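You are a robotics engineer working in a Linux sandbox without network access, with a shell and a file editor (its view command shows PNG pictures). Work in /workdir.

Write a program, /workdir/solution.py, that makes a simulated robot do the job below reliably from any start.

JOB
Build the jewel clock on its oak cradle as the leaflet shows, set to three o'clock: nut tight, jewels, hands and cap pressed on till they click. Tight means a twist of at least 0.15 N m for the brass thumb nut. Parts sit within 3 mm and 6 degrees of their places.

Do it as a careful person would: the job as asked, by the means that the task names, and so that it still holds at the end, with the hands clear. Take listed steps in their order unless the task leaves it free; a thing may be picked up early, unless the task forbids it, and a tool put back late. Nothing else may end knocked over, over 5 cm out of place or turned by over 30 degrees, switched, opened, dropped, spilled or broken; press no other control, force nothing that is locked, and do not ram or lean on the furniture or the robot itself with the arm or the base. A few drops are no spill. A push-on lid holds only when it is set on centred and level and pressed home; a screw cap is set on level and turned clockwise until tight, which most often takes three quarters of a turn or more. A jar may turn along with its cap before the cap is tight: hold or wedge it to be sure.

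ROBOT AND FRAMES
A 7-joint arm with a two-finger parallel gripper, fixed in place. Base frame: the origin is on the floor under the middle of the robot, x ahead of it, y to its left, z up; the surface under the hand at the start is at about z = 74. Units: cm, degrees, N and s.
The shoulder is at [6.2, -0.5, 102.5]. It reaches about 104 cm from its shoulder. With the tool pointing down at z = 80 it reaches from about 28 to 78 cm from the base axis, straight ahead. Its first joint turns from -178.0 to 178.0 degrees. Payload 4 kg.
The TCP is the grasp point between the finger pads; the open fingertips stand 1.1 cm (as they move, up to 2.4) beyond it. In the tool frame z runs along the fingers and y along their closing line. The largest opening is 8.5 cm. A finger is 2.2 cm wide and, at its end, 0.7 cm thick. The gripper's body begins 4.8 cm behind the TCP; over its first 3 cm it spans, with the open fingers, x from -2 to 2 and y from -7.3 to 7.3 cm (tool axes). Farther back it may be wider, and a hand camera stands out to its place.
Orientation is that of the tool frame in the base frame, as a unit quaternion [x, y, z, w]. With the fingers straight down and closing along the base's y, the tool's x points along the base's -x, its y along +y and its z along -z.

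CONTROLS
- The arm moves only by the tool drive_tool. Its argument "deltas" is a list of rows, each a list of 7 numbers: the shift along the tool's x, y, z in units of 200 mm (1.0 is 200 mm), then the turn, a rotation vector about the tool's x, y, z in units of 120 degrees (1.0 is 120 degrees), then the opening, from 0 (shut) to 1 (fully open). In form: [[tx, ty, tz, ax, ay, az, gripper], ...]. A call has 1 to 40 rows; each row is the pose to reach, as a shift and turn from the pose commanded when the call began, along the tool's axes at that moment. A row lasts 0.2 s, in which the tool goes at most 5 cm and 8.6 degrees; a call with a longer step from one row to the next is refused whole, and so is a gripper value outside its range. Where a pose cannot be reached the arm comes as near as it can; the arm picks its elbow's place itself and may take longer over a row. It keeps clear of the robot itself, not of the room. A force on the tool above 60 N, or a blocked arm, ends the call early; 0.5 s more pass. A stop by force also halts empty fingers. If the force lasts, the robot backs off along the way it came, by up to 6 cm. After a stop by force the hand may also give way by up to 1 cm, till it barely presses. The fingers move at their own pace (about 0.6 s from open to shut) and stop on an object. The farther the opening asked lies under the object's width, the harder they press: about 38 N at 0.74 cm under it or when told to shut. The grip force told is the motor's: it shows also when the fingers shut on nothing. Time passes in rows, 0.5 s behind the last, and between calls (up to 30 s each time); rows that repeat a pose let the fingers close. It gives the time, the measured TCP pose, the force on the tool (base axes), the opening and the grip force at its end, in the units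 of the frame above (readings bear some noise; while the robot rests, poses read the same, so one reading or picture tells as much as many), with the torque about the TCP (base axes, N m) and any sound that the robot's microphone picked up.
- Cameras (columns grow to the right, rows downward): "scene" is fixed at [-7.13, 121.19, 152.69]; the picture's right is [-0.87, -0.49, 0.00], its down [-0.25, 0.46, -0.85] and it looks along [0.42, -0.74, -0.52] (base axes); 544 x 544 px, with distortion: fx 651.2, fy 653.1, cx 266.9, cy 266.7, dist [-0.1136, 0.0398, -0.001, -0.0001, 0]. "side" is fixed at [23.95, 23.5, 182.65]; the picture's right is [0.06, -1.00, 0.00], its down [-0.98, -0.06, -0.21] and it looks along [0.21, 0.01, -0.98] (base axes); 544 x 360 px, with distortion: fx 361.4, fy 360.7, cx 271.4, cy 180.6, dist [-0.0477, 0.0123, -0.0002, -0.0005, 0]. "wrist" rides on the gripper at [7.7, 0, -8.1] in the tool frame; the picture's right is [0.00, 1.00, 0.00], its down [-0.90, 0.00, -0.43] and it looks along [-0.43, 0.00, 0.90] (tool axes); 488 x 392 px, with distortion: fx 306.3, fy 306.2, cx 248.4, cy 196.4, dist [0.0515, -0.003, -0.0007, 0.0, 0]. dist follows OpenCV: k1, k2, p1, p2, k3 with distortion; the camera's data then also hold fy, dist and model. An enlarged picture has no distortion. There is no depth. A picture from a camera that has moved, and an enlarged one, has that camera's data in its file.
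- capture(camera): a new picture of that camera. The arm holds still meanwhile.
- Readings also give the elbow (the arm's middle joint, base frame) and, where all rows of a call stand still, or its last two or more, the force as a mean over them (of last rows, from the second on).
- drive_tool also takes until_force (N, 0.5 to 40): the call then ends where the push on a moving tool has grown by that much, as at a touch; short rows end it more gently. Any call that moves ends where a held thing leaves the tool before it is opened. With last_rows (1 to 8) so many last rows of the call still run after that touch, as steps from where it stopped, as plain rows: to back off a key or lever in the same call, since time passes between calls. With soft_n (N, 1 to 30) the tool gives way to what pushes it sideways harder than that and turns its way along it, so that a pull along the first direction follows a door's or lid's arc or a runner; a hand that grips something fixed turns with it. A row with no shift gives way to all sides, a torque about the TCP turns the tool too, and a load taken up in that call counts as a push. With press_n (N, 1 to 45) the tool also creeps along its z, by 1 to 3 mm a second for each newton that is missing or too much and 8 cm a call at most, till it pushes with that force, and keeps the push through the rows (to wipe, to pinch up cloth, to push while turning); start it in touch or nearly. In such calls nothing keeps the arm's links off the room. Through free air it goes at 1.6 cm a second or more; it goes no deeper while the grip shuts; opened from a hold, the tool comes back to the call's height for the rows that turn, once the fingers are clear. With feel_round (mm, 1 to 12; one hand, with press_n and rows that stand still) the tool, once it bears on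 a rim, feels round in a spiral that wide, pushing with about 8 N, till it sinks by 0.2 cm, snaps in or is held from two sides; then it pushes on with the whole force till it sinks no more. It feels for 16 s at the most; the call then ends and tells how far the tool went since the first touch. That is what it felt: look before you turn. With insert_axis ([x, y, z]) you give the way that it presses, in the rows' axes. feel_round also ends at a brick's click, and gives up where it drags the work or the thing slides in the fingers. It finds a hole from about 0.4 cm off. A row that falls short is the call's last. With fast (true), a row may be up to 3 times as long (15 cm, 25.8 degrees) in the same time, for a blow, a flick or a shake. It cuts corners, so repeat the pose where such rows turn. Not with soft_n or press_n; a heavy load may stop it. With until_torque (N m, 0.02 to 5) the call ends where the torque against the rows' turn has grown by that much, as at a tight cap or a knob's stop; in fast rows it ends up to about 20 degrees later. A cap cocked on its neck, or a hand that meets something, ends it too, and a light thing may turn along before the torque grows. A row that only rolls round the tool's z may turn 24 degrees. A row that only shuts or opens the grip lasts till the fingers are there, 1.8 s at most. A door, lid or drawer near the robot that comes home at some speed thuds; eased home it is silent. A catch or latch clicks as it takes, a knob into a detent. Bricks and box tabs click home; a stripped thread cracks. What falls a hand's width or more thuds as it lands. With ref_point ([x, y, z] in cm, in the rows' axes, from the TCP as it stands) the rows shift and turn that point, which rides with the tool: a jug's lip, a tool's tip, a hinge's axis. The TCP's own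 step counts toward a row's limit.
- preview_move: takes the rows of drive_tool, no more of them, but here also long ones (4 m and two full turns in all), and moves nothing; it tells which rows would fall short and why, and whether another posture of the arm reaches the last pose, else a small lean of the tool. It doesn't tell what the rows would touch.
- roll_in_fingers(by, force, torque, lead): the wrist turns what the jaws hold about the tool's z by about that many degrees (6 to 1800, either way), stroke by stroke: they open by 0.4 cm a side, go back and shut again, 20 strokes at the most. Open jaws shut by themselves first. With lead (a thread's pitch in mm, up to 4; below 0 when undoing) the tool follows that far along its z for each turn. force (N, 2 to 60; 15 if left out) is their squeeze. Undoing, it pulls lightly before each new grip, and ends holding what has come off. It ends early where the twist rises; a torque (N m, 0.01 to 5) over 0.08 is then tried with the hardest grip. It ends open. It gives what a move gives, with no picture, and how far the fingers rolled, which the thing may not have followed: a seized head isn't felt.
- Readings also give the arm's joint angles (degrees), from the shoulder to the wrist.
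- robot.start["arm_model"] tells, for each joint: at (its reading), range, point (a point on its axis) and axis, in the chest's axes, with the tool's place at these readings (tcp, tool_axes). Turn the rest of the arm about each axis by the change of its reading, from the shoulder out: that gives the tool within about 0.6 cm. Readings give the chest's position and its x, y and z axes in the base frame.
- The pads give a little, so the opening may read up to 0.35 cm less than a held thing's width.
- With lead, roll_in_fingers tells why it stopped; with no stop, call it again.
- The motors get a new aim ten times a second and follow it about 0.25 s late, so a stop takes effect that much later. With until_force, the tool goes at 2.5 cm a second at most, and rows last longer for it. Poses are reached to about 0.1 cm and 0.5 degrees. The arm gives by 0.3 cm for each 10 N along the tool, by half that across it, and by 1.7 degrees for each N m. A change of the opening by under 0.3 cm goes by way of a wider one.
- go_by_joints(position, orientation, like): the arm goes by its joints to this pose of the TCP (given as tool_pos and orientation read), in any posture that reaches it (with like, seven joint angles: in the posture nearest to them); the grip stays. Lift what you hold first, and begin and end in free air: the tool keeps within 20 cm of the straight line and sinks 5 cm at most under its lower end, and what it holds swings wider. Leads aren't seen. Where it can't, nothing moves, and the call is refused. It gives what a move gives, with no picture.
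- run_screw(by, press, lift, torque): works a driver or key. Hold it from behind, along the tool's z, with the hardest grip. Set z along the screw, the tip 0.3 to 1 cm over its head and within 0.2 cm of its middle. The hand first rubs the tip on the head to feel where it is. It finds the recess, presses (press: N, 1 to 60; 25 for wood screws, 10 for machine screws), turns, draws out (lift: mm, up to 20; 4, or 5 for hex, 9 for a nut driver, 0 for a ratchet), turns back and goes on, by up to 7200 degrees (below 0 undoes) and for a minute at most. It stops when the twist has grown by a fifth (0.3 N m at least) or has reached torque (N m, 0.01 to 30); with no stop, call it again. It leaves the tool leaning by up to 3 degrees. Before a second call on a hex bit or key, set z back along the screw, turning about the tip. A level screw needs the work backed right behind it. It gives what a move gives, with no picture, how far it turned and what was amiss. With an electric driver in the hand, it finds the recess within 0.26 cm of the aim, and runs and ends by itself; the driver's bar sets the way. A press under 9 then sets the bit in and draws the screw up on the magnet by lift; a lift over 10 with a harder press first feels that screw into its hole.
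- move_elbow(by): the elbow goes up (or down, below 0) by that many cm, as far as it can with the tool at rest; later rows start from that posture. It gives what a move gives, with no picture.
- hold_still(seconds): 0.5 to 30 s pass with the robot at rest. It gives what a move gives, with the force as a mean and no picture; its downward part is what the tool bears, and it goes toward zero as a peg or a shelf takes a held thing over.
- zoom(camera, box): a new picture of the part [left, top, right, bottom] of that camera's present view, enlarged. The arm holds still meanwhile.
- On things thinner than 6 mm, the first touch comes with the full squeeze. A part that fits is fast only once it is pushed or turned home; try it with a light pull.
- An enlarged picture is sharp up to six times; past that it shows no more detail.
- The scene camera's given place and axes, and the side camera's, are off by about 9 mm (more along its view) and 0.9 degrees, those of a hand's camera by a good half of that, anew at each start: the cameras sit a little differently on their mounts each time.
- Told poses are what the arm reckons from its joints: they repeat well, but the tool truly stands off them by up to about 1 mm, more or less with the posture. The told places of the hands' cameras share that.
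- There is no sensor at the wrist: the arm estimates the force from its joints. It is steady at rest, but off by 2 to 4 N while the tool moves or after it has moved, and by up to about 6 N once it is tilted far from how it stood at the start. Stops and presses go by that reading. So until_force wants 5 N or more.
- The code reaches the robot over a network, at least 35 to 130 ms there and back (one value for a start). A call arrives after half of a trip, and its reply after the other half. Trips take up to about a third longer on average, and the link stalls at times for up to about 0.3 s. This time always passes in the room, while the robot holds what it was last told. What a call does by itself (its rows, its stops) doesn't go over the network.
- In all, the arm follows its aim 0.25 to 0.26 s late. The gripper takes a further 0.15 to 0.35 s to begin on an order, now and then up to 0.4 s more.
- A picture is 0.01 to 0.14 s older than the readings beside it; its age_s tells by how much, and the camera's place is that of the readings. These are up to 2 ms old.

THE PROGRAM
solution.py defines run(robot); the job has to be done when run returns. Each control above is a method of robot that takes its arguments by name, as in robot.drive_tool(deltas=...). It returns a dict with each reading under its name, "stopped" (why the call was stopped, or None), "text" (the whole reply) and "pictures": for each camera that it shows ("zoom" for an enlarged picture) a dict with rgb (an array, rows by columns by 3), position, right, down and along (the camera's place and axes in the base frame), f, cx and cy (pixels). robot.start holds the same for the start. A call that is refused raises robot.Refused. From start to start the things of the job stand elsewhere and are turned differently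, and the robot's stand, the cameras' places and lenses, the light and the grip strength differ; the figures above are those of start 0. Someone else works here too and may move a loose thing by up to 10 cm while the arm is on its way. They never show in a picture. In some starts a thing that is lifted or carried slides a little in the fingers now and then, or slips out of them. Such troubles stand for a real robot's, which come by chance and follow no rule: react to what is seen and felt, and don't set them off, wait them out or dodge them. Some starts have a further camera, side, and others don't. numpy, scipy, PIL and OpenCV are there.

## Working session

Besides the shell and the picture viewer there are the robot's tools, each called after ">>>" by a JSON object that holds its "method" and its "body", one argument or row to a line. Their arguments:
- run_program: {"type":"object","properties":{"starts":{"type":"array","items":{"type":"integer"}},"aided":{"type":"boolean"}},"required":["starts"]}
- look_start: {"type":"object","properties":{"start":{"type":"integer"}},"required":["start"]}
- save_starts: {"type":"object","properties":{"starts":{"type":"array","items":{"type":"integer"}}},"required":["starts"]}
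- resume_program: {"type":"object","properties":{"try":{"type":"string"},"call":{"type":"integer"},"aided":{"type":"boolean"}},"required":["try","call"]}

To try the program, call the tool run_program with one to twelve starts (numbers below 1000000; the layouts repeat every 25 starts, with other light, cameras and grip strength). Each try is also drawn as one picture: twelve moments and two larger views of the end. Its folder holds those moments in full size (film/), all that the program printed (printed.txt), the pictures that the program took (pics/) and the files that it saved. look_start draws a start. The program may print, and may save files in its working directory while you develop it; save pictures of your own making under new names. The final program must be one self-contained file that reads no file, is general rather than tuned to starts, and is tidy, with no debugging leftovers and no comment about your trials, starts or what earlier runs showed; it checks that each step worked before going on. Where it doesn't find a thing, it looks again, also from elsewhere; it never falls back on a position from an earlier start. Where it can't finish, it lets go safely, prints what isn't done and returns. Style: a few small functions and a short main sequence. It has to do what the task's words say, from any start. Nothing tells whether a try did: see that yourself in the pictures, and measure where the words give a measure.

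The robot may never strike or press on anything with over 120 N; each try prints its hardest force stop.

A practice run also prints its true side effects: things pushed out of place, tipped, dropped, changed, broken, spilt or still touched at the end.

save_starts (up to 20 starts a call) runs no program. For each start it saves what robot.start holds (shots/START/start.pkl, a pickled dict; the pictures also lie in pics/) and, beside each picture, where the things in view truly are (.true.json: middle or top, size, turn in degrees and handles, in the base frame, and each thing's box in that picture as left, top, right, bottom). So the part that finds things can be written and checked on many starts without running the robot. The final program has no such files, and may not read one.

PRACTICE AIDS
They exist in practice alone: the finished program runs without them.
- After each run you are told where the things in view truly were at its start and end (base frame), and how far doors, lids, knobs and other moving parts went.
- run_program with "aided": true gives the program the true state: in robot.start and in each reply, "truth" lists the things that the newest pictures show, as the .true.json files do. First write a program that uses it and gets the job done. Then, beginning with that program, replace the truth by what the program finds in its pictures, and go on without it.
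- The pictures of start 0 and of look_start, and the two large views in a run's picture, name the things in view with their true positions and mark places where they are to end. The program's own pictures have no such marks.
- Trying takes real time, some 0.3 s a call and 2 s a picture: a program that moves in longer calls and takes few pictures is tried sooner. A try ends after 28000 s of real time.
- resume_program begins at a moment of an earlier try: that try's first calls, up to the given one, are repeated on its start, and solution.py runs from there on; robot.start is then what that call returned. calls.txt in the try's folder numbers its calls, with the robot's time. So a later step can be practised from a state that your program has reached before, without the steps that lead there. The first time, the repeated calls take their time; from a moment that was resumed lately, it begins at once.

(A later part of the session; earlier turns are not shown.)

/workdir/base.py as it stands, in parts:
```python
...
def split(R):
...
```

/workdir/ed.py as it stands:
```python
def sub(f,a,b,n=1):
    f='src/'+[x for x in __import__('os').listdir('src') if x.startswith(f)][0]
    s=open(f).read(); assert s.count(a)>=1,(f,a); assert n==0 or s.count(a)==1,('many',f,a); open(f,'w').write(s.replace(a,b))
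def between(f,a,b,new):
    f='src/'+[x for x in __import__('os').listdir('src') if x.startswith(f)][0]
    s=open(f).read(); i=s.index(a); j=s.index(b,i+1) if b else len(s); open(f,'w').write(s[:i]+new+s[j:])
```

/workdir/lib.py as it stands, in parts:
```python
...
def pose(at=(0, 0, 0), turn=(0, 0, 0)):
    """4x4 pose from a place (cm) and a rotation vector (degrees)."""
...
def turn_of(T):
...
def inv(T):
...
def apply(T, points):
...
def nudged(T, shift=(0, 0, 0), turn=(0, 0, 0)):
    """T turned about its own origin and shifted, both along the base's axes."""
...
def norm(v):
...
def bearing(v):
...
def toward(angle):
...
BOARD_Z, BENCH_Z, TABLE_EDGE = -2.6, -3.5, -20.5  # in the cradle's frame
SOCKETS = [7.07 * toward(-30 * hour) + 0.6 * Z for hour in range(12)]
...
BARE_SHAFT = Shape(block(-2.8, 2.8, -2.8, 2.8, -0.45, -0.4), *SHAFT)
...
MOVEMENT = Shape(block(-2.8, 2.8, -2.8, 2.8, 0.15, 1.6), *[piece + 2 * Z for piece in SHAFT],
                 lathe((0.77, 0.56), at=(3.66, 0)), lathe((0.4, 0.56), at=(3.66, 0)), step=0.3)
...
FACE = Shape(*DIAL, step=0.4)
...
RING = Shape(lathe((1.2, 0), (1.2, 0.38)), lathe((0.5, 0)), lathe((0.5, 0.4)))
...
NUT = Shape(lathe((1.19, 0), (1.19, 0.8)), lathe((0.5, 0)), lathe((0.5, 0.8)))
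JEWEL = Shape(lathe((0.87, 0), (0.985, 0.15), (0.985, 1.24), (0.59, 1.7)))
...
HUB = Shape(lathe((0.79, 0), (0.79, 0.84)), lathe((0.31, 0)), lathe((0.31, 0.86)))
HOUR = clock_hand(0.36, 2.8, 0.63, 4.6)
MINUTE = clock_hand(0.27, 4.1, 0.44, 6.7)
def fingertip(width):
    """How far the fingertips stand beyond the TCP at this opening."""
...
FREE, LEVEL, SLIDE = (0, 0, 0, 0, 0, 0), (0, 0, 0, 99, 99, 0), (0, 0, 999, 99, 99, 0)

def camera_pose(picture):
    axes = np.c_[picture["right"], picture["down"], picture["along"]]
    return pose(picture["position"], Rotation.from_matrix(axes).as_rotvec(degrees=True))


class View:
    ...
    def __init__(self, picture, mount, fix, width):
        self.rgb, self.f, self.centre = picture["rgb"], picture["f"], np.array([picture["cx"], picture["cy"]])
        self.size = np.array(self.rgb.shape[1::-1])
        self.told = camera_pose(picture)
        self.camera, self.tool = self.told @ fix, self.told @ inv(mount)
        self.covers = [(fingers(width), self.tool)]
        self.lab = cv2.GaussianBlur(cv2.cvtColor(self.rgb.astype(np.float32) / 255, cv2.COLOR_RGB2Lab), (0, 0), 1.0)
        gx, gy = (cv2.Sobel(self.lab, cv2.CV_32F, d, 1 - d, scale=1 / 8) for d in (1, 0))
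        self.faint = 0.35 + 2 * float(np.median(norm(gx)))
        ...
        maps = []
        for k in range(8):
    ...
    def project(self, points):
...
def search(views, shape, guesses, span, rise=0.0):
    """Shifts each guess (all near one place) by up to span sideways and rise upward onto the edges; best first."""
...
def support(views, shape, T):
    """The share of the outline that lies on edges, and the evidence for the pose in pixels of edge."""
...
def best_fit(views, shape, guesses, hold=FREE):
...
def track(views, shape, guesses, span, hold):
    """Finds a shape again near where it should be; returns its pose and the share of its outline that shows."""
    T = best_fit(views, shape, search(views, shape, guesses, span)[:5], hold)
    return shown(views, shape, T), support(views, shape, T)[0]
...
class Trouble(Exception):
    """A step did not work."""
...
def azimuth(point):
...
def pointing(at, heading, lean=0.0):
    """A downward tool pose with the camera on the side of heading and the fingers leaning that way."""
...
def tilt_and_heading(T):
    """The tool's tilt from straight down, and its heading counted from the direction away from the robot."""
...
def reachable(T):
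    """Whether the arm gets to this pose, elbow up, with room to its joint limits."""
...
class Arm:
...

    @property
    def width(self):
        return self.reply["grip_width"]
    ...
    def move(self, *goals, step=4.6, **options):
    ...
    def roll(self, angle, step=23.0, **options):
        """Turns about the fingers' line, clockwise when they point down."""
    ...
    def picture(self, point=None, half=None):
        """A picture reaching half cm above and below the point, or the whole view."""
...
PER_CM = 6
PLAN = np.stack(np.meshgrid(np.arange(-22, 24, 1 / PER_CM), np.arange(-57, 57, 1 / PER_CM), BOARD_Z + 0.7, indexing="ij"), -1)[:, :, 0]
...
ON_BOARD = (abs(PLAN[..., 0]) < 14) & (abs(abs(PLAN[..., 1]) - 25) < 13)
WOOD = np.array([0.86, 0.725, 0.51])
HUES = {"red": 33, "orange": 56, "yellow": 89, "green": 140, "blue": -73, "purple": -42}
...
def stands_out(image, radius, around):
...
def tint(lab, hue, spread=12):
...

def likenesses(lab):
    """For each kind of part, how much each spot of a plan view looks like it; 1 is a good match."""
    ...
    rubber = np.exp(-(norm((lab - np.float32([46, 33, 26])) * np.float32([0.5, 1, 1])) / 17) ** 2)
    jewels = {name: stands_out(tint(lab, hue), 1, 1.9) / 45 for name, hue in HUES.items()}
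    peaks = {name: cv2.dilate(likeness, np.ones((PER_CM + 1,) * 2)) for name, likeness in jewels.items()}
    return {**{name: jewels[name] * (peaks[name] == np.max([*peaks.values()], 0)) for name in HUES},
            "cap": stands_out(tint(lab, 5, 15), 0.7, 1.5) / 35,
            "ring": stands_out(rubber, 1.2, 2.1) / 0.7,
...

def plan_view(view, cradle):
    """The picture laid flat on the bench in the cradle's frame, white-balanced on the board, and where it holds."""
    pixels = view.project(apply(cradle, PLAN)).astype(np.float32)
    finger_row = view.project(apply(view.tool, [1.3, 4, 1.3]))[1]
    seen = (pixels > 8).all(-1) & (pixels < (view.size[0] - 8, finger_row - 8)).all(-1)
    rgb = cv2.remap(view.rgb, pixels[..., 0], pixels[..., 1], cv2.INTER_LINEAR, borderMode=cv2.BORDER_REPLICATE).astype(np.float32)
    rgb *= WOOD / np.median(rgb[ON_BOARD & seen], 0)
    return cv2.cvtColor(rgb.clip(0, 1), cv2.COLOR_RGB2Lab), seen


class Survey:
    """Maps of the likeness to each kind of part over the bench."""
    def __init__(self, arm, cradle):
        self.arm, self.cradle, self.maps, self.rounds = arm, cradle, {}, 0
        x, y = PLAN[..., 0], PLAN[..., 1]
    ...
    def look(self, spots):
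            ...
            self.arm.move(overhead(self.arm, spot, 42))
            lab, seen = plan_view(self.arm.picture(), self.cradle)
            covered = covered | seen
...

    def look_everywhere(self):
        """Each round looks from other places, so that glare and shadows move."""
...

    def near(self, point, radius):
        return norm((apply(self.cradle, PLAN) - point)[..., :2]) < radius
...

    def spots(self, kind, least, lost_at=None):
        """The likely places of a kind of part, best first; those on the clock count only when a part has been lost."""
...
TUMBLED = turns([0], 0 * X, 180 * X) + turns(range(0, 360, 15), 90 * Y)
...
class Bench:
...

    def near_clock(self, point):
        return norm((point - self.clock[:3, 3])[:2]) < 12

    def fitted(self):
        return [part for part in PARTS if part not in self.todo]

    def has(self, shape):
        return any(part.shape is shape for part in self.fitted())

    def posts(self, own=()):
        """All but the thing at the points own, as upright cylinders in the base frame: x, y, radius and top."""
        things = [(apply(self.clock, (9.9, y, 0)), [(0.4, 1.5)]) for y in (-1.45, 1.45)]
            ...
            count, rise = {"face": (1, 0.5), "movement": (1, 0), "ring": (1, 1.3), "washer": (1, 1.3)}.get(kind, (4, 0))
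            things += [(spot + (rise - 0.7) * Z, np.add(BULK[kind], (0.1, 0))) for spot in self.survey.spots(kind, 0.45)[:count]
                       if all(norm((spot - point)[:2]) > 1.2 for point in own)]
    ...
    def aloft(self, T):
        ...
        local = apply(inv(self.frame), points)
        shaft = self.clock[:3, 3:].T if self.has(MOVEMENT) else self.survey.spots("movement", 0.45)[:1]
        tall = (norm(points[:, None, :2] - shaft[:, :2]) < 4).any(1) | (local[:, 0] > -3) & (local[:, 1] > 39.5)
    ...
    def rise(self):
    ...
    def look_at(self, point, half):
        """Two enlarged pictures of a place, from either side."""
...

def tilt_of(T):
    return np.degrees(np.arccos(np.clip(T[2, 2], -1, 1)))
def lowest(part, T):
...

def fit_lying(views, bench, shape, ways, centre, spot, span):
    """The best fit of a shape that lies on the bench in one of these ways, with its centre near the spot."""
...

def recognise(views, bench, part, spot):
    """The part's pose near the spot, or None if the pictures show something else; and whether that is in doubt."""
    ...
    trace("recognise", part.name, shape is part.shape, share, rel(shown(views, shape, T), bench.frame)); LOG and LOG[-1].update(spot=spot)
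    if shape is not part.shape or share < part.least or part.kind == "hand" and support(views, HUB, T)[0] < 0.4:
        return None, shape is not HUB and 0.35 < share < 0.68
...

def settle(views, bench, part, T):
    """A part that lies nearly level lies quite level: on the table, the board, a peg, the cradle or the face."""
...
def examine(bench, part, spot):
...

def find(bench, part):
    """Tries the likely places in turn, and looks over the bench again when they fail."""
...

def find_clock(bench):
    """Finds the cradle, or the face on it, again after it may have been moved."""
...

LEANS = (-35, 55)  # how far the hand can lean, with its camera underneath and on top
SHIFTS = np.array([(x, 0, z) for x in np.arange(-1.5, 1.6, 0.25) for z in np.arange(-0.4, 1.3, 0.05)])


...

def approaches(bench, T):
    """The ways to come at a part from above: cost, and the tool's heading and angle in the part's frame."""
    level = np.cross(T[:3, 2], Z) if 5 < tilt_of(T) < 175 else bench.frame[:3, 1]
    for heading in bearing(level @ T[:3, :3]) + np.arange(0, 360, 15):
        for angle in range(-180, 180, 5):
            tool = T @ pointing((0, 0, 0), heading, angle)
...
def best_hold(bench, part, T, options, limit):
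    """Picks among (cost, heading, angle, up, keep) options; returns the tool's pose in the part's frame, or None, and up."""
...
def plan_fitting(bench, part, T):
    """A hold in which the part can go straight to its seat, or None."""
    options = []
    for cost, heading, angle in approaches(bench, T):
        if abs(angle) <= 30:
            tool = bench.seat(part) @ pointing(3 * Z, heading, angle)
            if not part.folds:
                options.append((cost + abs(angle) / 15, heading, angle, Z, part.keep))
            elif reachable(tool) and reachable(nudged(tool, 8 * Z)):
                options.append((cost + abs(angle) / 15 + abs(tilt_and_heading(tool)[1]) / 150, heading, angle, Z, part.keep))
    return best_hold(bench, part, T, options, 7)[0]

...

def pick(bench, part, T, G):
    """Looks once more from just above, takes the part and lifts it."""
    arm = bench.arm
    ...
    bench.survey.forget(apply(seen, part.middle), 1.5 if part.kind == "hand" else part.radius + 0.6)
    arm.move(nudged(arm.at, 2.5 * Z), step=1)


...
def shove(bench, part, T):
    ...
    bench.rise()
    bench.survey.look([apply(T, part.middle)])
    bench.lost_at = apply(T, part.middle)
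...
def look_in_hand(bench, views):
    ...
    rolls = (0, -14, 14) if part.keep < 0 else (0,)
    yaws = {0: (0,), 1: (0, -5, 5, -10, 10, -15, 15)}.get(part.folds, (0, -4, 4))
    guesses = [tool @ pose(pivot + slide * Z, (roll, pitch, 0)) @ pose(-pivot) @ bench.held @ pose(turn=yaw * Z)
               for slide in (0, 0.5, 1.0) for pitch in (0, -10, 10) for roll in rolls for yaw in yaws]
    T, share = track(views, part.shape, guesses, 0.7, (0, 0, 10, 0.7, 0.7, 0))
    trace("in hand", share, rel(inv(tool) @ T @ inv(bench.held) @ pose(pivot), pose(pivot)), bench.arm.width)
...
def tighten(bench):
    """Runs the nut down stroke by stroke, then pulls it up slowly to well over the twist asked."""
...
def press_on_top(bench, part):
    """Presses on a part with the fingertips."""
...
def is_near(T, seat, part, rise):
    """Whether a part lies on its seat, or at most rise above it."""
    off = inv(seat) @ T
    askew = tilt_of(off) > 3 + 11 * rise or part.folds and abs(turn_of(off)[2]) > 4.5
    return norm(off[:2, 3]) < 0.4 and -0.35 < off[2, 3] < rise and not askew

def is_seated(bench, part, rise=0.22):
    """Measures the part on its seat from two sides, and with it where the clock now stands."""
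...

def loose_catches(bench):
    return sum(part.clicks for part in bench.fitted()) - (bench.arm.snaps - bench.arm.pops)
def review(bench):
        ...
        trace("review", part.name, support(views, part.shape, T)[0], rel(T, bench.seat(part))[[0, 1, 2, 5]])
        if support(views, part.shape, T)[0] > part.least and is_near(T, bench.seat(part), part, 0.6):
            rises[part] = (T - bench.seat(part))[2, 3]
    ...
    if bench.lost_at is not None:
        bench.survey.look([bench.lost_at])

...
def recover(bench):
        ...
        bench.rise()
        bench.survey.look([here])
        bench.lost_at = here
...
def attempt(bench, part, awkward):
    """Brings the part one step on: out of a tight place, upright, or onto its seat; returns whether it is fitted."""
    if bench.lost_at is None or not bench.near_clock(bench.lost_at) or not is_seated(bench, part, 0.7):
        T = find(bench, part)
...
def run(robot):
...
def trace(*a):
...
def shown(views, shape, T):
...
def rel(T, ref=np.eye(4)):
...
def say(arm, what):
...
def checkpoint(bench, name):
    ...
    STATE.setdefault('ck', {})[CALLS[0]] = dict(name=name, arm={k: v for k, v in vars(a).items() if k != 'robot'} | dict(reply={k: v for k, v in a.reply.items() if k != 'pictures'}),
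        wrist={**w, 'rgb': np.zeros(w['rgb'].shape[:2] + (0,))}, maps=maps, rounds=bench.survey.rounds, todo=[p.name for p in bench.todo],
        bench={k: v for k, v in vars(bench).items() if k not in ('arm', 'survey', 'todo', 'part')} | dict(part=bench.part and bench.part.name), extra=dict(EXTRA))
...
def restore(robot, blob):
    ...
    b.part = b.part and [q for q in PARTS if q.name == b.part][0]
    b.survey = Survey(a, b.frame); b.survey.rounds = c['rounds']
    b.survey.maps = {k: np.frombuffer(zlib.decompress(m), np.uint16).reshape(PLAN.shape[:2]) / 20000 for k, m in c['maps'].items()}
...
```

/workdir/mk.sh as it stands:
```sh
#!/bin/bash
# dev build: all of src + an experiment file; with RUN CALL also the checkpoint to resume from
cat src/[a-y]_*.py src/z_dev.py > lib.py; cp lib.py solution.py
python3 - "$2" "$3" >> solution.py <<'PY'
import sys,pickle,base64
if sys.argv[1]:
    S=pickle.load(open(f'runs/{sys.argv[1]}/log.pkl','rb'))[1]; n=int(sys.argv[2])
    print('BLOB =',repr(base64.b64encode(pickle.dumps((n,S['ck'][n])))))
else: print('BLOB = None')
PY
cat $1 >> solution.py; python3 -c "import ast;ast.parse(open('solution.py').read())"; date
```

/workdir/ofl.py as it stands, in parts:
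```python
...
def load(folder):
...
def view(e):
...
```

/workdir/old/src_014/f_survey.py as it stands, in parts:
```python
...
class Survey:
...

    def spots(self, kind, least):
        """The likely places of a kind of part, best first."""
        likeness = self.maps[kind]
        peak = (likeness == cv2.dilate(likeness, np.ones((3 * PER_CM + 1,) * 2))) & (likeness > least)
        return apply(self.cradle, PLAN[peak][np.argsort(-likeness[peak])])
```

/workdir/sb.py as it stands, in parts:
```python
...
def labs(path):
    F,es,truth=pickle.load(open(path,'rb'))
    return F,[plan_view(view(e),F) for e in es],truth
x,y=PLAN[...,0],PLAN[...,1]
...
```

View /workdir/v/show.png

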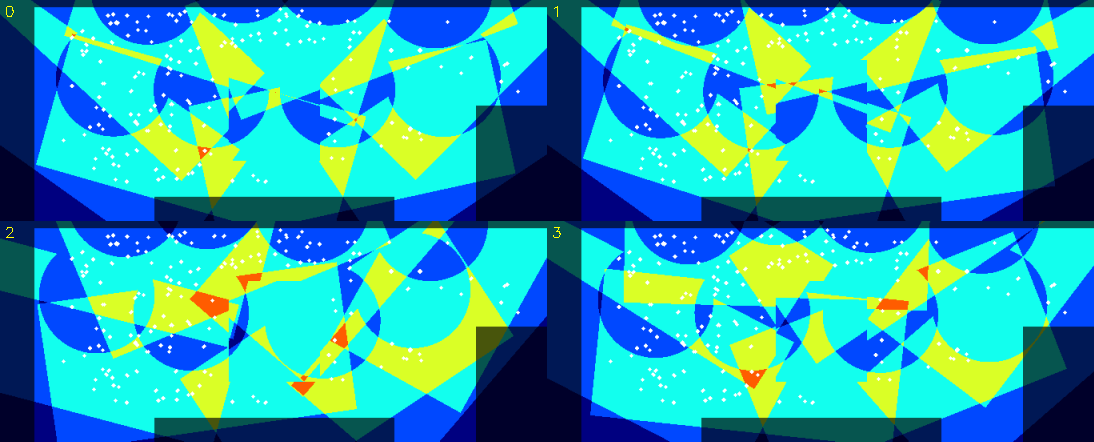

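```bash
cd /workdir && cp -r src old/src_018 && cat > e1.py <<'EOF'
from ed import *
sub('c','search(views, shape, guesses, span)[:5], hold)','search(views, shape, guesses, span)[:5] + guesses[:1], hold)')
# survey
sub('f','''def likenesses(lab):''','''def without_glare(image):
    """Fills the white spot that the light leaves on a glossy top."""
    return cv2.morphologyEx(image, cv2.MORPH_CLOSE, cv2.getStructuringElement(cv2.MORPH_ELLIPSE, (9, 9)))


def likenesses(lab):''')
sub('f','stands_out(tint(lab, hue), 1, 1.9) / 45','stands_out(without_glare(tint(lab, hue)), 1, 1.9) / 45')
sub('f','stands_out(tint(lab, 5, 15), 0.7, 1.5) / 35','stands_out(without_glare(tint(lab, 5, 15)), 0.7, 1.5) / 35')
between('f','def plan_view','class Survey','''def plan_view(view, cradle):
    """The picture laid flat on the bench in the cradle's frame, where it holds, and the gains that make the board's colour true."""
    pixels = view.project(apply(cradle, PLAN)).astype(np.float32)
    finger_row = view.project(apply(view.tool, [1.3, 4, 1.3]))[1]
    seen = (pixels > 8).all(-1) & (pixels < (view.size[0] - 8, finger_row - 8)).all(-1)
    rgb = cv2.remap(view.rgb, pixels[..., 0], pixels[..., 1], cv2.INTER_LINEAR, borderMode=cv2.BORDER_REPLICATE)
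    gains = WOOD / np.median(rgb[ON_BOARD & seen], 0)
    return to_lab(rgb * gains), seen, gains


''')
sub('c','''def camera_pose(picture):''','''def to_lab(rgb):
    return cv2.cvtColor(rgb.clip(0, 1).astype(np.float32), cv2.COLOR_RGB2Lab)


def camera_pose(picture):''')
sub('c','cv2.cvtColor(self.rgb.astype(np.float32) / 255, cv2.COLOR_RGB2Lab)','to_lab(self.rgb / 255)')
sub('f','self.arm, self.cradle, self.maps, self.rounds = arm, cradle, {}, 0','self.arm, self.cradle, self.maps, self.gains, self.rounds = arm, cradle, {}, None, 0')
sub('f','lab, seen = plan_view(self.arm.picture(), self.cradle)','lab, seen, self.gains = plan_view(self.arm.picture(), self.cradle)')
between('f','    def look_everywhere','    def near(','''    def look_around(self, point):
        self.look([point + side * toward(azimuth(point) + 90) for side in (-9, 9)])

    def look_everywhere(self):
        """Each round looks from other places, so that glare and shadows move."""
        shift = 6 * toward(130 * self.rounds) * (self.rounds > 0)
        self.rounds += 1
        places = [(8, 16), (4, 42), (-16, 42), (-18, 16), (-18, -10), (-16, -34), (4, -40), (8, -16)]
        self.look([apply(self.cradle, shift + (x, y, BOARD_Z)) for x, y in places])

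''')
between('f','    def spots(',None,'''    def spots(self, kind, least):
        """The likely places of a kind of part, best first, and their likenesses."""
        likeness = self.maps[kind]
        peak = (likeness == cv2.dilate(likeness, np.ones((3 * PER_CM + 1,) * 2))) & (likeness > least)
        order = np.argsort(-likeness[peak])
        return apply(self.cradle, PLAN[peak][order]), likeness[peak][order]
''')
# parts
between('g','    @property\n    def least','    @property\n    def corners','')
# bench
sub('h','''    def near_clock(self, point):
        return norm((point - self.clock[:3, 3])[:2]) < 12
''','''    def near_clock(self, point):
        return point is not None and norm((point - self.clock[:3, 3])[:2]) < 12

    def on_clock(self, points):
        return (abs(apply(inv(self.clock), points)[..., :2] - (1, 0)) < (10.5, 9.5)).all(-1)

    def loose(self, kind):
        """Where parts of this kind seem to lie on the bench."""
        spots = self.survey.spots(kind, 0.45)[0]
        return spots[~self.on_clock(spots)]
''')
sub('h','self.survey.spots(kind, 0.45)[:count]','self.loose(kind)[:count]')
sub('h','self.survey.spots("movement", 0.45)[:1]','self.loose("movement")[:1]')
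sub('h','''def fit_lying(''','''def colour_of(views, bench, T):
    """The name of the colour of the jewel at this pose."""
    points = apply(T, (JEWEL.points - 0.8 * Z) * 0.8 + 0.8 * Z)
    rgb = [view.rgb[v, u] for view in views for u, v in view.project(points).clip(0, view.size - 1).astype(int)]
    lab = to_lab(np.array([rgb]) * bench.survey.gains)
    return max(HUES, key=lambda name: tint(lab, HUES[name]).sum())


def fit_lying(''')
between('h','    if shape is not part.shape or share < part.least','def settle','''    if shape is not part.shape or share < (CLEAR if bench.on_clock(spot) else FAINT) or not is_plausible(views, bench, part, T):
        return None, shape is not HUB and 0.35 < share < 0.68
    return settle(views, bench, part, T), share < 0.68 or tilt_of(T) > 20


''')
sub('h','''def recognise(''','''def is_plausible(views, bench, part, T):
    """A part is not sunk into the face; a jewel has its colour, and a hand its hub."""
    if bench.has(FACE) and norm((T - bench.clock)[:2, 3]) < 8 and lowest(part, T) < bench.clock[2, 3] + 0.2:
        return False
    if part.shape is JEWEL:
        trace("colour", colour_of(views, bench, T))
        return colour_of(views, bench, T) == part.kind
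    return part.kind != "hand" or support(views, HUB, T)[0] > 0.4


def recognise(''')
sub('h','''def tilt_of(T):''','''FAINT, CLEAR = 0.45, 0.55  # the share of its outline that must show of a part on the bench, and on the patterned clock


def tilt_of(T):''')
between('h','def find(bench','def find_clock','''def likeliest(bench, part, failed):
    """The best place to look next and its worth; places on the clock, far from a loss or tried before count less."""
    spots, worth = bench.survey.spots(part.kind, 0.25)

    def near(points, radius):
        return sum(norm((spots - point)[:, :2]) < radius for point in points)

    worth = worth - 0.6 * near(failed, 1.5) - 9 * near([bench.seat(other)[:3, 3] for other in bench.fitted()[3:]], 1.4)
    worth -= bench.on_clock(spots) * (0.2 if bench.near_clock(bench.lost_at) else 1) + 0.4 * near(apply(bench.clock, SOCKETS), 1)
    if bench.lost_at is not None:
        worth -= norm((spots - bench.lost_at)[:, :2]) / 100
    return (spots[worth.argmax()], worth.max()) if worth.max(initial=-9) > -2 else (None, 0)


def find(bench, part):
    """Tries the likely places in turn, and looks over the bench again when they fail."""
    failed = []
    for _ in range(5):
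        for _ in range(4):
            spot, worth = likeliest(bench, part, failed)
            if spot is None:
                break
            trace("try", worth, apply(inv(bench.frame), spot))
            T = examine(bench, part, spot)
            if T is not None:
                bench.lost_at = None
                return T
            failed.append(spot)
            if worth > 0.6:
                bench.survey.look_around(spot)
        bench.survey.look_everywhere()
    raise Trouble("it is nowhere to be seen")


''')
# grasp
sub('i','''def approaches(bench, T):
    """The ways to come at a part from above: cost, and the tool's heading and angle in the part's frame."""
    level = np.cross(T[:3, 2], Z) if 5 < tilt_of(T) < 175 else bench.frame[:3, 1]
    for heading in bearing(level @ T[:3, :3]) + np.arange(0, 360, 15):
''','''def approaches(bench, T, headings=None):
    """The ways to come at a part from above: cost, and the tool's heading and angle in the part's frame."""
    level = np.cross(T[:3, 2], Z) if 5 < tilt_of(T) < 175 else bench.frame[:3, 1]
    for heading in headings or bearing(level @ T[:3, :3]) + np.arange(0, 360, 15):
''')
sub('i','''LEANS = (-35, 55)  # how far the hand can lean, with its camera underneath and on top
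''','''LEANS = (-35, 55)  # how far the hand can lean, with its camera underneath and on top
FLATS = [22.5 + 45 * k for k in range(-4, 4)]  # held from these headings, a clock hand's hub does not turn in the fingers
''')
between('i','''    options = []
    for cost, heading, angle in approaches(bench, T):
        if abs(angle) <= 30''','    return best_hold(bench, part, T, options, 7)','''    options = []
    for cost, heading, angle in approaches(bench, T, FLATS if part.kind == "hand" else None):
        tool = bench.seat(part) @ pointing(3 * Z, heading, angle)
        if part.folds:
            blade_hidden = part.kind == "hand" and abs(heading) > 30
            cost += abs(tilt_and_heading(tool)[1]) / 150 + blade_hidden + 9 * (not reachable(tool) or not reachable(nudged(tool, 8 * Z)))
        if abs(angle) <= 30:
            options.append((cost + abs(angle) / 15, heading, angle, Z, part.keep))
''')
sub('i','''def pick(bench, part, T, G):
    """Looks once more from just above, takes the part and lifts it."""''','''def pick(bench, part, T, G, twist=0):
    """Looks once more from just above, takes the part and lifts it; a twist first frees it from a catch."""''')
sub('i','''    arm.move(nudged(arm.at, 2.5 * Z), step=1)
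''','''    if twist:
        arm.roll(twist, step=2); say(arm, "twist")
    arm.move(nudged(arm.at, 2.5 * Z), step=1)
''')
sub('i','bench.survey.look([apply(T, part.middle)])','bench.survey.look_around(apply(T, part.middle))')
# fitting
sub('j','''    yaws = {0: (0,), 1: (0, -5, 5, -10, 10, -15, 15)}.get(part.folds, (0, -4, 4))
''','''    yaws = (0, -4, 4) if part.folds > 1 else (0,)
''')
sub('j','(0, 0, 10, 0.7, 0.7, 0))','(0, 0, 10, 0.7, 0.7, 99 * (part.folds < 2)))')
sub('j','part.folds and abs(turn_of(off)[2]) > 4.5','part.folds > 1 and abs(turn_of(off)[2]) > 4.5')
between('j','def is_seated','def loose_catches','''def on_seat(bench, part, rise=0.22):
    """Measures the part on its seat from two sides, and with it where the clock now stands; returns its pose or None."""
    views = bench.look_at(apply(bench.seat(part), part.middle), np.clip(part.radius + 2, 5.5, 10))
    if bench.has(FACE):
        bench.clock = track(views, FACE, [bench.clock], 0.5, SLIDE)[0]
    shape, seat = (BARE_SHAFT, bench.clock) if part.shape is MOVEMENT else (part.shape, bench.seat(part))
    guesses = [seat @ pose(turn=yaw * Z) for yaw in (range(0, 360, 2) if part.kind == "hand" else [0])]
    T = shown(views, shape, best_fit(views, shape, search(views, shape, guesses, 0.4, 1.0)[:5] + [seat], (0, 0, 0, 2, 2, 0)))
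    trace("seated", part.name, support(views, shape, T)[0], rel(T, seat))
    if support(views, shape, T)[0] < CLEAR or not is_near(T, seat, part, rise):
        return None
    if part.shape in (MOVEMENT, FACE):
        bench.clock = nudged(bench.clock, (T - seat)[:3, 3] * (1, 1, 0), turn_of(T @ inv(seat)) * Z * (part.shape is FACE))
    elif part.shape is RING:
        bench.clock = track(views, BARE_SHAFT, [bench.clock], 0.4, SLIDE[:5] + (99,))[0]
    elif part.shape in (NUT, HOUR, MINUTE):
        bench.runout = (apply(inv(bench.clock), T[:3, 3]) * (1, 1, 0)).clip(-0.15, 0.15); trace("runout", bench.runout)
    return T


def check_time(bench, part, T):
    """Takes a clock hand off again if it does not point to its hour."""
    error = turn_of(inv(bench.seat(part)) @ T)[2]
    if abs(error) > 4:
        level = bench.seat(part) @ pose(turn=error * Z)
        holds = [pointing((part.keep + fingertip(part.width)) * Z, heading) for heading in FLATS]
        pick(bench, part, level, min(holds, key=lambda G: abs(tilt_and_heading(level @ G)[1])), twist=8)
        raise Trouble("it points the wrong way")


def secure(bench, part):
    """Makes sure that the part is home; for a jewel, its click tells that."""
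    if part.shape is NUT:
        tighten(bench)
    bench.rise()
    if part.shape is JEWEL:
        return
    T = on_seat(bench, part)
    if T is None:
        press_on_top(bench, part)
        T = on_seat(bench, part)
    if T is None:
        raise Trouble("it is not on its seat")
    if part.kind == "hand":
        check_time(bench, part, T)


''')
sub('j','> part.least and is_near','> CLEAR and is_near')
sub('j','bench.survey.look([bench.lost_at])','bench.survey.look_around(bench.lost_at)')
sub('k','bench.survey.look([here])','bench.survey.look_around(here)')
sub('k','if bench.lost_at is None or not bench.near_clock(bench.lost_at) or not is_seated(bench, part, 0.7):','if not bench.near_clock(bench.lost_at) or on_seat(bench, part, 0.7) is None:')
sub('z',"rounds=bench.survey.rounds,","rounds=bench.survey.rounds, gains=bench.survey.gains,")
sub('z',"b.survey.rounds = c['rounds']","b.survey.rounds = c['rounds']; b.survey.gains = c.get('gains', np.ones(3) / 255)")
EOF
python3 e1.py && ./mk.sh x0.py && grep -n "least\|is_seated" src/*.py; sed -i 's/return F,\[plan_view(view(e),F) for e in es\],truth/return F,[plan_view(view(e),F)[:2] for e in es],truth/' sb.py; python3 - <<'EOF'
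import sys; sys.path.insert(0,'/workdir')
from sb import *
with Pool(2) as P: R=P.map(job,sorted(glob.glob('cache/0*.pkl')))
for k in ['red','orange','yellow','green','blue','purple']:
    print(k,np.sort(np.concatenate([o[k][0] for _,o in R]))[:6], sorted([(round(float(f),2),n) for _,o in R for f,n in zip(*o[k][1:]) if n!='face'])[::-1][:6])
print('cap',[(np.round(o['cap'][1],2).tolist(),o['cap'][2][1:]) for _,o in R])
print('hand',[(np.round(o['hand'][1],2).tolist(),o['hand'][2][2:]) for _,o in R])
EOF
```

```text
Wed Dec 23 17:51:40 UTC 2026
src/a_geo.py:5:from scipy.optimize import least_squares
src/e_setup.py:65:    x = least_squares(misses, np.zeros(10), loss="soft_l1").x
src/e_setup.py:68:    x = np.insert(least_squares(lambda x: misses(np.insert(x, 8, rise)), np.delete(x, 8), loss="soft_l1").x, 8, rise)
src/f_survey.py:104:    def spots(self, kind, least):
src/f_survey.py:107:        peak = (likeness == cv2.dilate(likeness, np.ones((3 * PER_CM + 1,) * 2))) & (likeness > least)
red [0.57 0.59 0.61 0.77 1.18 1.2 ] [(1.21, '[ 9 20]'), (1.15, '[-3 28]'), (1.13, '[-3 29]'), (1.07, 'ring'), (0.99, 'ring'), (0.98, 'ring')]
orange [1.06 1.07 1.21 1.22 1.22 1.23] [(1.22, '[-2 32]'), (1.19, '[-2 32]'), (1.09, '[-2 32]'), (0.97, '[-2 32]'), (0.46, '[ -1 -15]'), (0.44, '[ -1 -15]')]
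yellow [0.46 0.5  0.78 0.78 0.79 0.83] [(1.07, 'nut'), (1.05, 'nut'), (0.97, 'nut'), (0.92, '[ 8 18]'), (0.91, 'nut'), (0.88, '[ 8 19]')]
green [0.73 0.93 0.94 1.   1.01 1.01] [(1.12, '[ 4 18]'), (1.05, '[ 4 18]'), (0.11, 'washer'), (0.1, '[ 24 -25]')]
blue [0.37 0.43 0.46 0.5  0.56 0.6 ] [(0.91, '[ 1 22]')]
purple [0.37 0.47 0.61 0.71 0.77 0.81] [(1.18, '[  8 -16]'), (1.15, '[  1 -14]'), (1.14, '[ 13 -18]'), (1.13, '[ 13 -18]'), (1.12, '[  8 -16]'), (1.1, '[ 16 -16]')]
cap [([1.1200000047683716, 0.46000000834465027, 0.41999998688697815], ['face', 'face']), ([1.1200000047683716, 0.46000000834465027, 0.44999998807907104], ['red', 'face']), ([1.0399999618530273, 0.4000000059604645, 0.38999998569488525], ['face', '[-3 29]']), ([1.0399999618530273, 0.46000000834465027, 0.44999998807907104], ['red', 'face']), ([1.0499999523162842, 0.4399999976158142, 0.41999998688697815], ['face', 'red']), ([0.9100000262260437, 0.4000000059604645, 0.33000001311302185], ['face', 'red']), ([1.0800000429153442, 0.41999998688697815, 0.4000000059604645], ['face', 'face']), ([1.0399999618530273, 0.4000000059604645, 0.36000001430511475], ['face', 'red']), ([1.0800000429153442, 0.49000000953674316, 0.46000000834465027], ['red', 'face']), ([0.9800000190734863, 0.4300000071525574, 0.4099999964237213], ['face', 'face']), ([0.949999988079071, 0.4099999964237213, 0.4000000059604645], ['face', 'face']), ([1.100000023841858, 0.44999998807907104, 0.44999998807907104], ['red', '[ 9 20]']), ([1.0700000524520874, 0.46000000834465027, 0.44999998807907104], ['red', 'face']), ([1.0, 0.4099999964237213, 0.4099999964237213], ['red', '[-3 29]']), ([1.0299999713897705, 0.4300000071525574, 0.4099999964237213], ['face', 'face']), ([1.0199999809265137, 0.41999998688697815, 0.4099999964237213], ['face', 'red']), ([1.059999942779541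, 0.38999998569488525, 0.3799999952316284], ['red', 'face']), ([1.0399999618530273, 0.4699999988079071, 0.46000000834465027], ['red', 'face']), ([1.1200000047683716, 0.4300000071525574, 0.4000000059604645], ['face', 'red']), ([1.059999942779541, 0.46000000834465027, 0.46000000834465027], ['red', 'red']), ([1.100000023841858, 0.44999998807907104, 0.41999998688697815], ['face', 'face']), ([1.1100000143051147, 0.4399999976158142, 0.36000001430511475], ['face', 'red'])]
hand [([1.2200000286102295, 1.2200000286102295, 1.1200000047683716], ['[  9 -39]']), ([1.5299999713897705, 1.2300000190734863, 1.0800000429153442], ['[ -3 -39]']), ([1.1399999856948853, 1.059999942779541, 1.0199999809265137], ['washer']), ([1.4700000286102295, 1.2999999523162842, 1.2400000095367432], ['[ -7 -40]']), ([1.4900000095367432, 1.1699999570846558, 1.1399999856948853], ['[  8 -30]']), ([1.3799999952316284, 1.100000023841858, 1.0800000429153442], ['[  1 -43]']), ([1.399999976158142, 1.1299999952316284, 1.1100000143051147], ['blue']), ([1.2899999618530273, 1.0199999809265137, 0.9700000286102295], ['face']), ([1.5499999523162842, 1.350000023841858, 1.1399999856948853], ['[  4 -20]']), ([1.190000057220459, 1.149999976158142, 1.0800000429153442], ['[ 11 -34]']), ([1.399999976158142, 1.309999942779541, 1.159999966621399], ['face']), ([1.350000023841858, 1.25, 1.2200000286102295], ['[  6 -29]']), ([1.4800000190734863, 1.3300000429153442, 1.2799999713897705], ['[ -7 -40]']), ([1.4900000095367432, 1.309999942779541, 1.100000023841858], ['[ -3 -38]']), ([1.2799999713897705, 1.0700000524520874, 1.0499999523162842], ['purple']), ([1.4800000190734863, 1.2599999904632568, 1.1299999952316284], ['face']), ([1.1699999570846558, 1.1299999952316284, 0.9800000190734863], ['blue']), ([1.5, 1.340000033378601, 1.2599999904632568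], ['[ -7 -40]']), ([1.4900000095367432, 1.2300000190734863, 1.1799999475479126], ['face']), ([1.399999976158142, 1.340000033378601, 1.149999976158142], ['[  6 -15]']), ([1.3899999856948853, 1.100000023841858, 1.0700000524520874], ['blue']), ([1.3200000524520874, 1.1799999475479126, 1.0199999809265137], ['[  8 -27]'])]
```

```bash
cd /workdir && cat > t18.py <<'EOF'
from ofl import *
import lib
from multiprocessing import Pool
def job(run):
    L,S=load(run); ck=S['ck']; F=ck[min(ck)]['bench']['frame']
    F_,es,_=pickle.load(open('cache/'+run[5:]+'.pkl','rb'))
    class B: frame=F
    class Sv: gains=plan_view(view(es[-1]),F)[2]
    B.survey=Sv; out=[]
    for n,e in enumerate(L):
        if 'jewel' in e['tag'] and 'spot' in e and 'spot' not in L[n-2] and norm(apply(inv(F),e['spot'])[:2])>10:
            vs=[view(x) for x in L[n-1:n+1]]
            T=fit_lying(vs,B,JEWEL,TUMBLED,0.7*Z,e['spot'],1.8)
            points = apply(T, (JEWEL.points - 0.8 * Z) * 0.8 + 0.8 * Z)
            rgb = [v_.rgb[v, u] for v_ in vs for u, v in v_.project(points).clip(0, v_.size - 1).astype(int)]
            lab = to_lab(np.array([rgb]) * Sv.gains); s={k:tint(lab,h).mean() for k,h in HUES.items()}
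            k=e['tag'].split()[0]; other=max((x for x in s if x!=k),key=s.get)
            out.append((round(float(s[other]/s[k]),2),run[5:],e['call'],k,other,round(support(vs,JEWEL,T)[0],2)))
    return out
with Pool(2) as P: R=sum(P.map(job,sorted(glob.glob('runs/01[78]*'))),[])
print(len(R)); [print(r) for r in sorted(R)[::-1][:10]]
EOF
time python3 t18.py
```

```text
114
(1582.0, '018_start1', 590, 'yellow', 'red', np.float64(0.84))
(1546.62, '018_start1', 548, 'yellow', 'red', np.float64(0.71))
(1520.03, '018_start1', 676, 'yellow', 'red', np.float64(0.8))
(1506.48, '018_start1', 633, 'yellow', 'red', np.float64(0.79))
(1485.4, '018_start1', 761, 'yellow', 'red', np.float64(0.82))
(1469.72, '018_start1', 719, 'yellow', 'red', np.float64(0.73))
(1436.1, '018_start1', 803, 'yellow', 'red', np.float64(0.8))
(1420.53, '018_start1', 505, 'yellow', 'red', np.float64(0.85))
(1212.93, '018_start1', 463, 'yellow', 'red', np.float64(0.76))
(0.25, '018_start8', 205, 'red', 'orange', np.float64(0.82))
real	0m51.108s
user	1m40.187s
sys	0m0.700s
```

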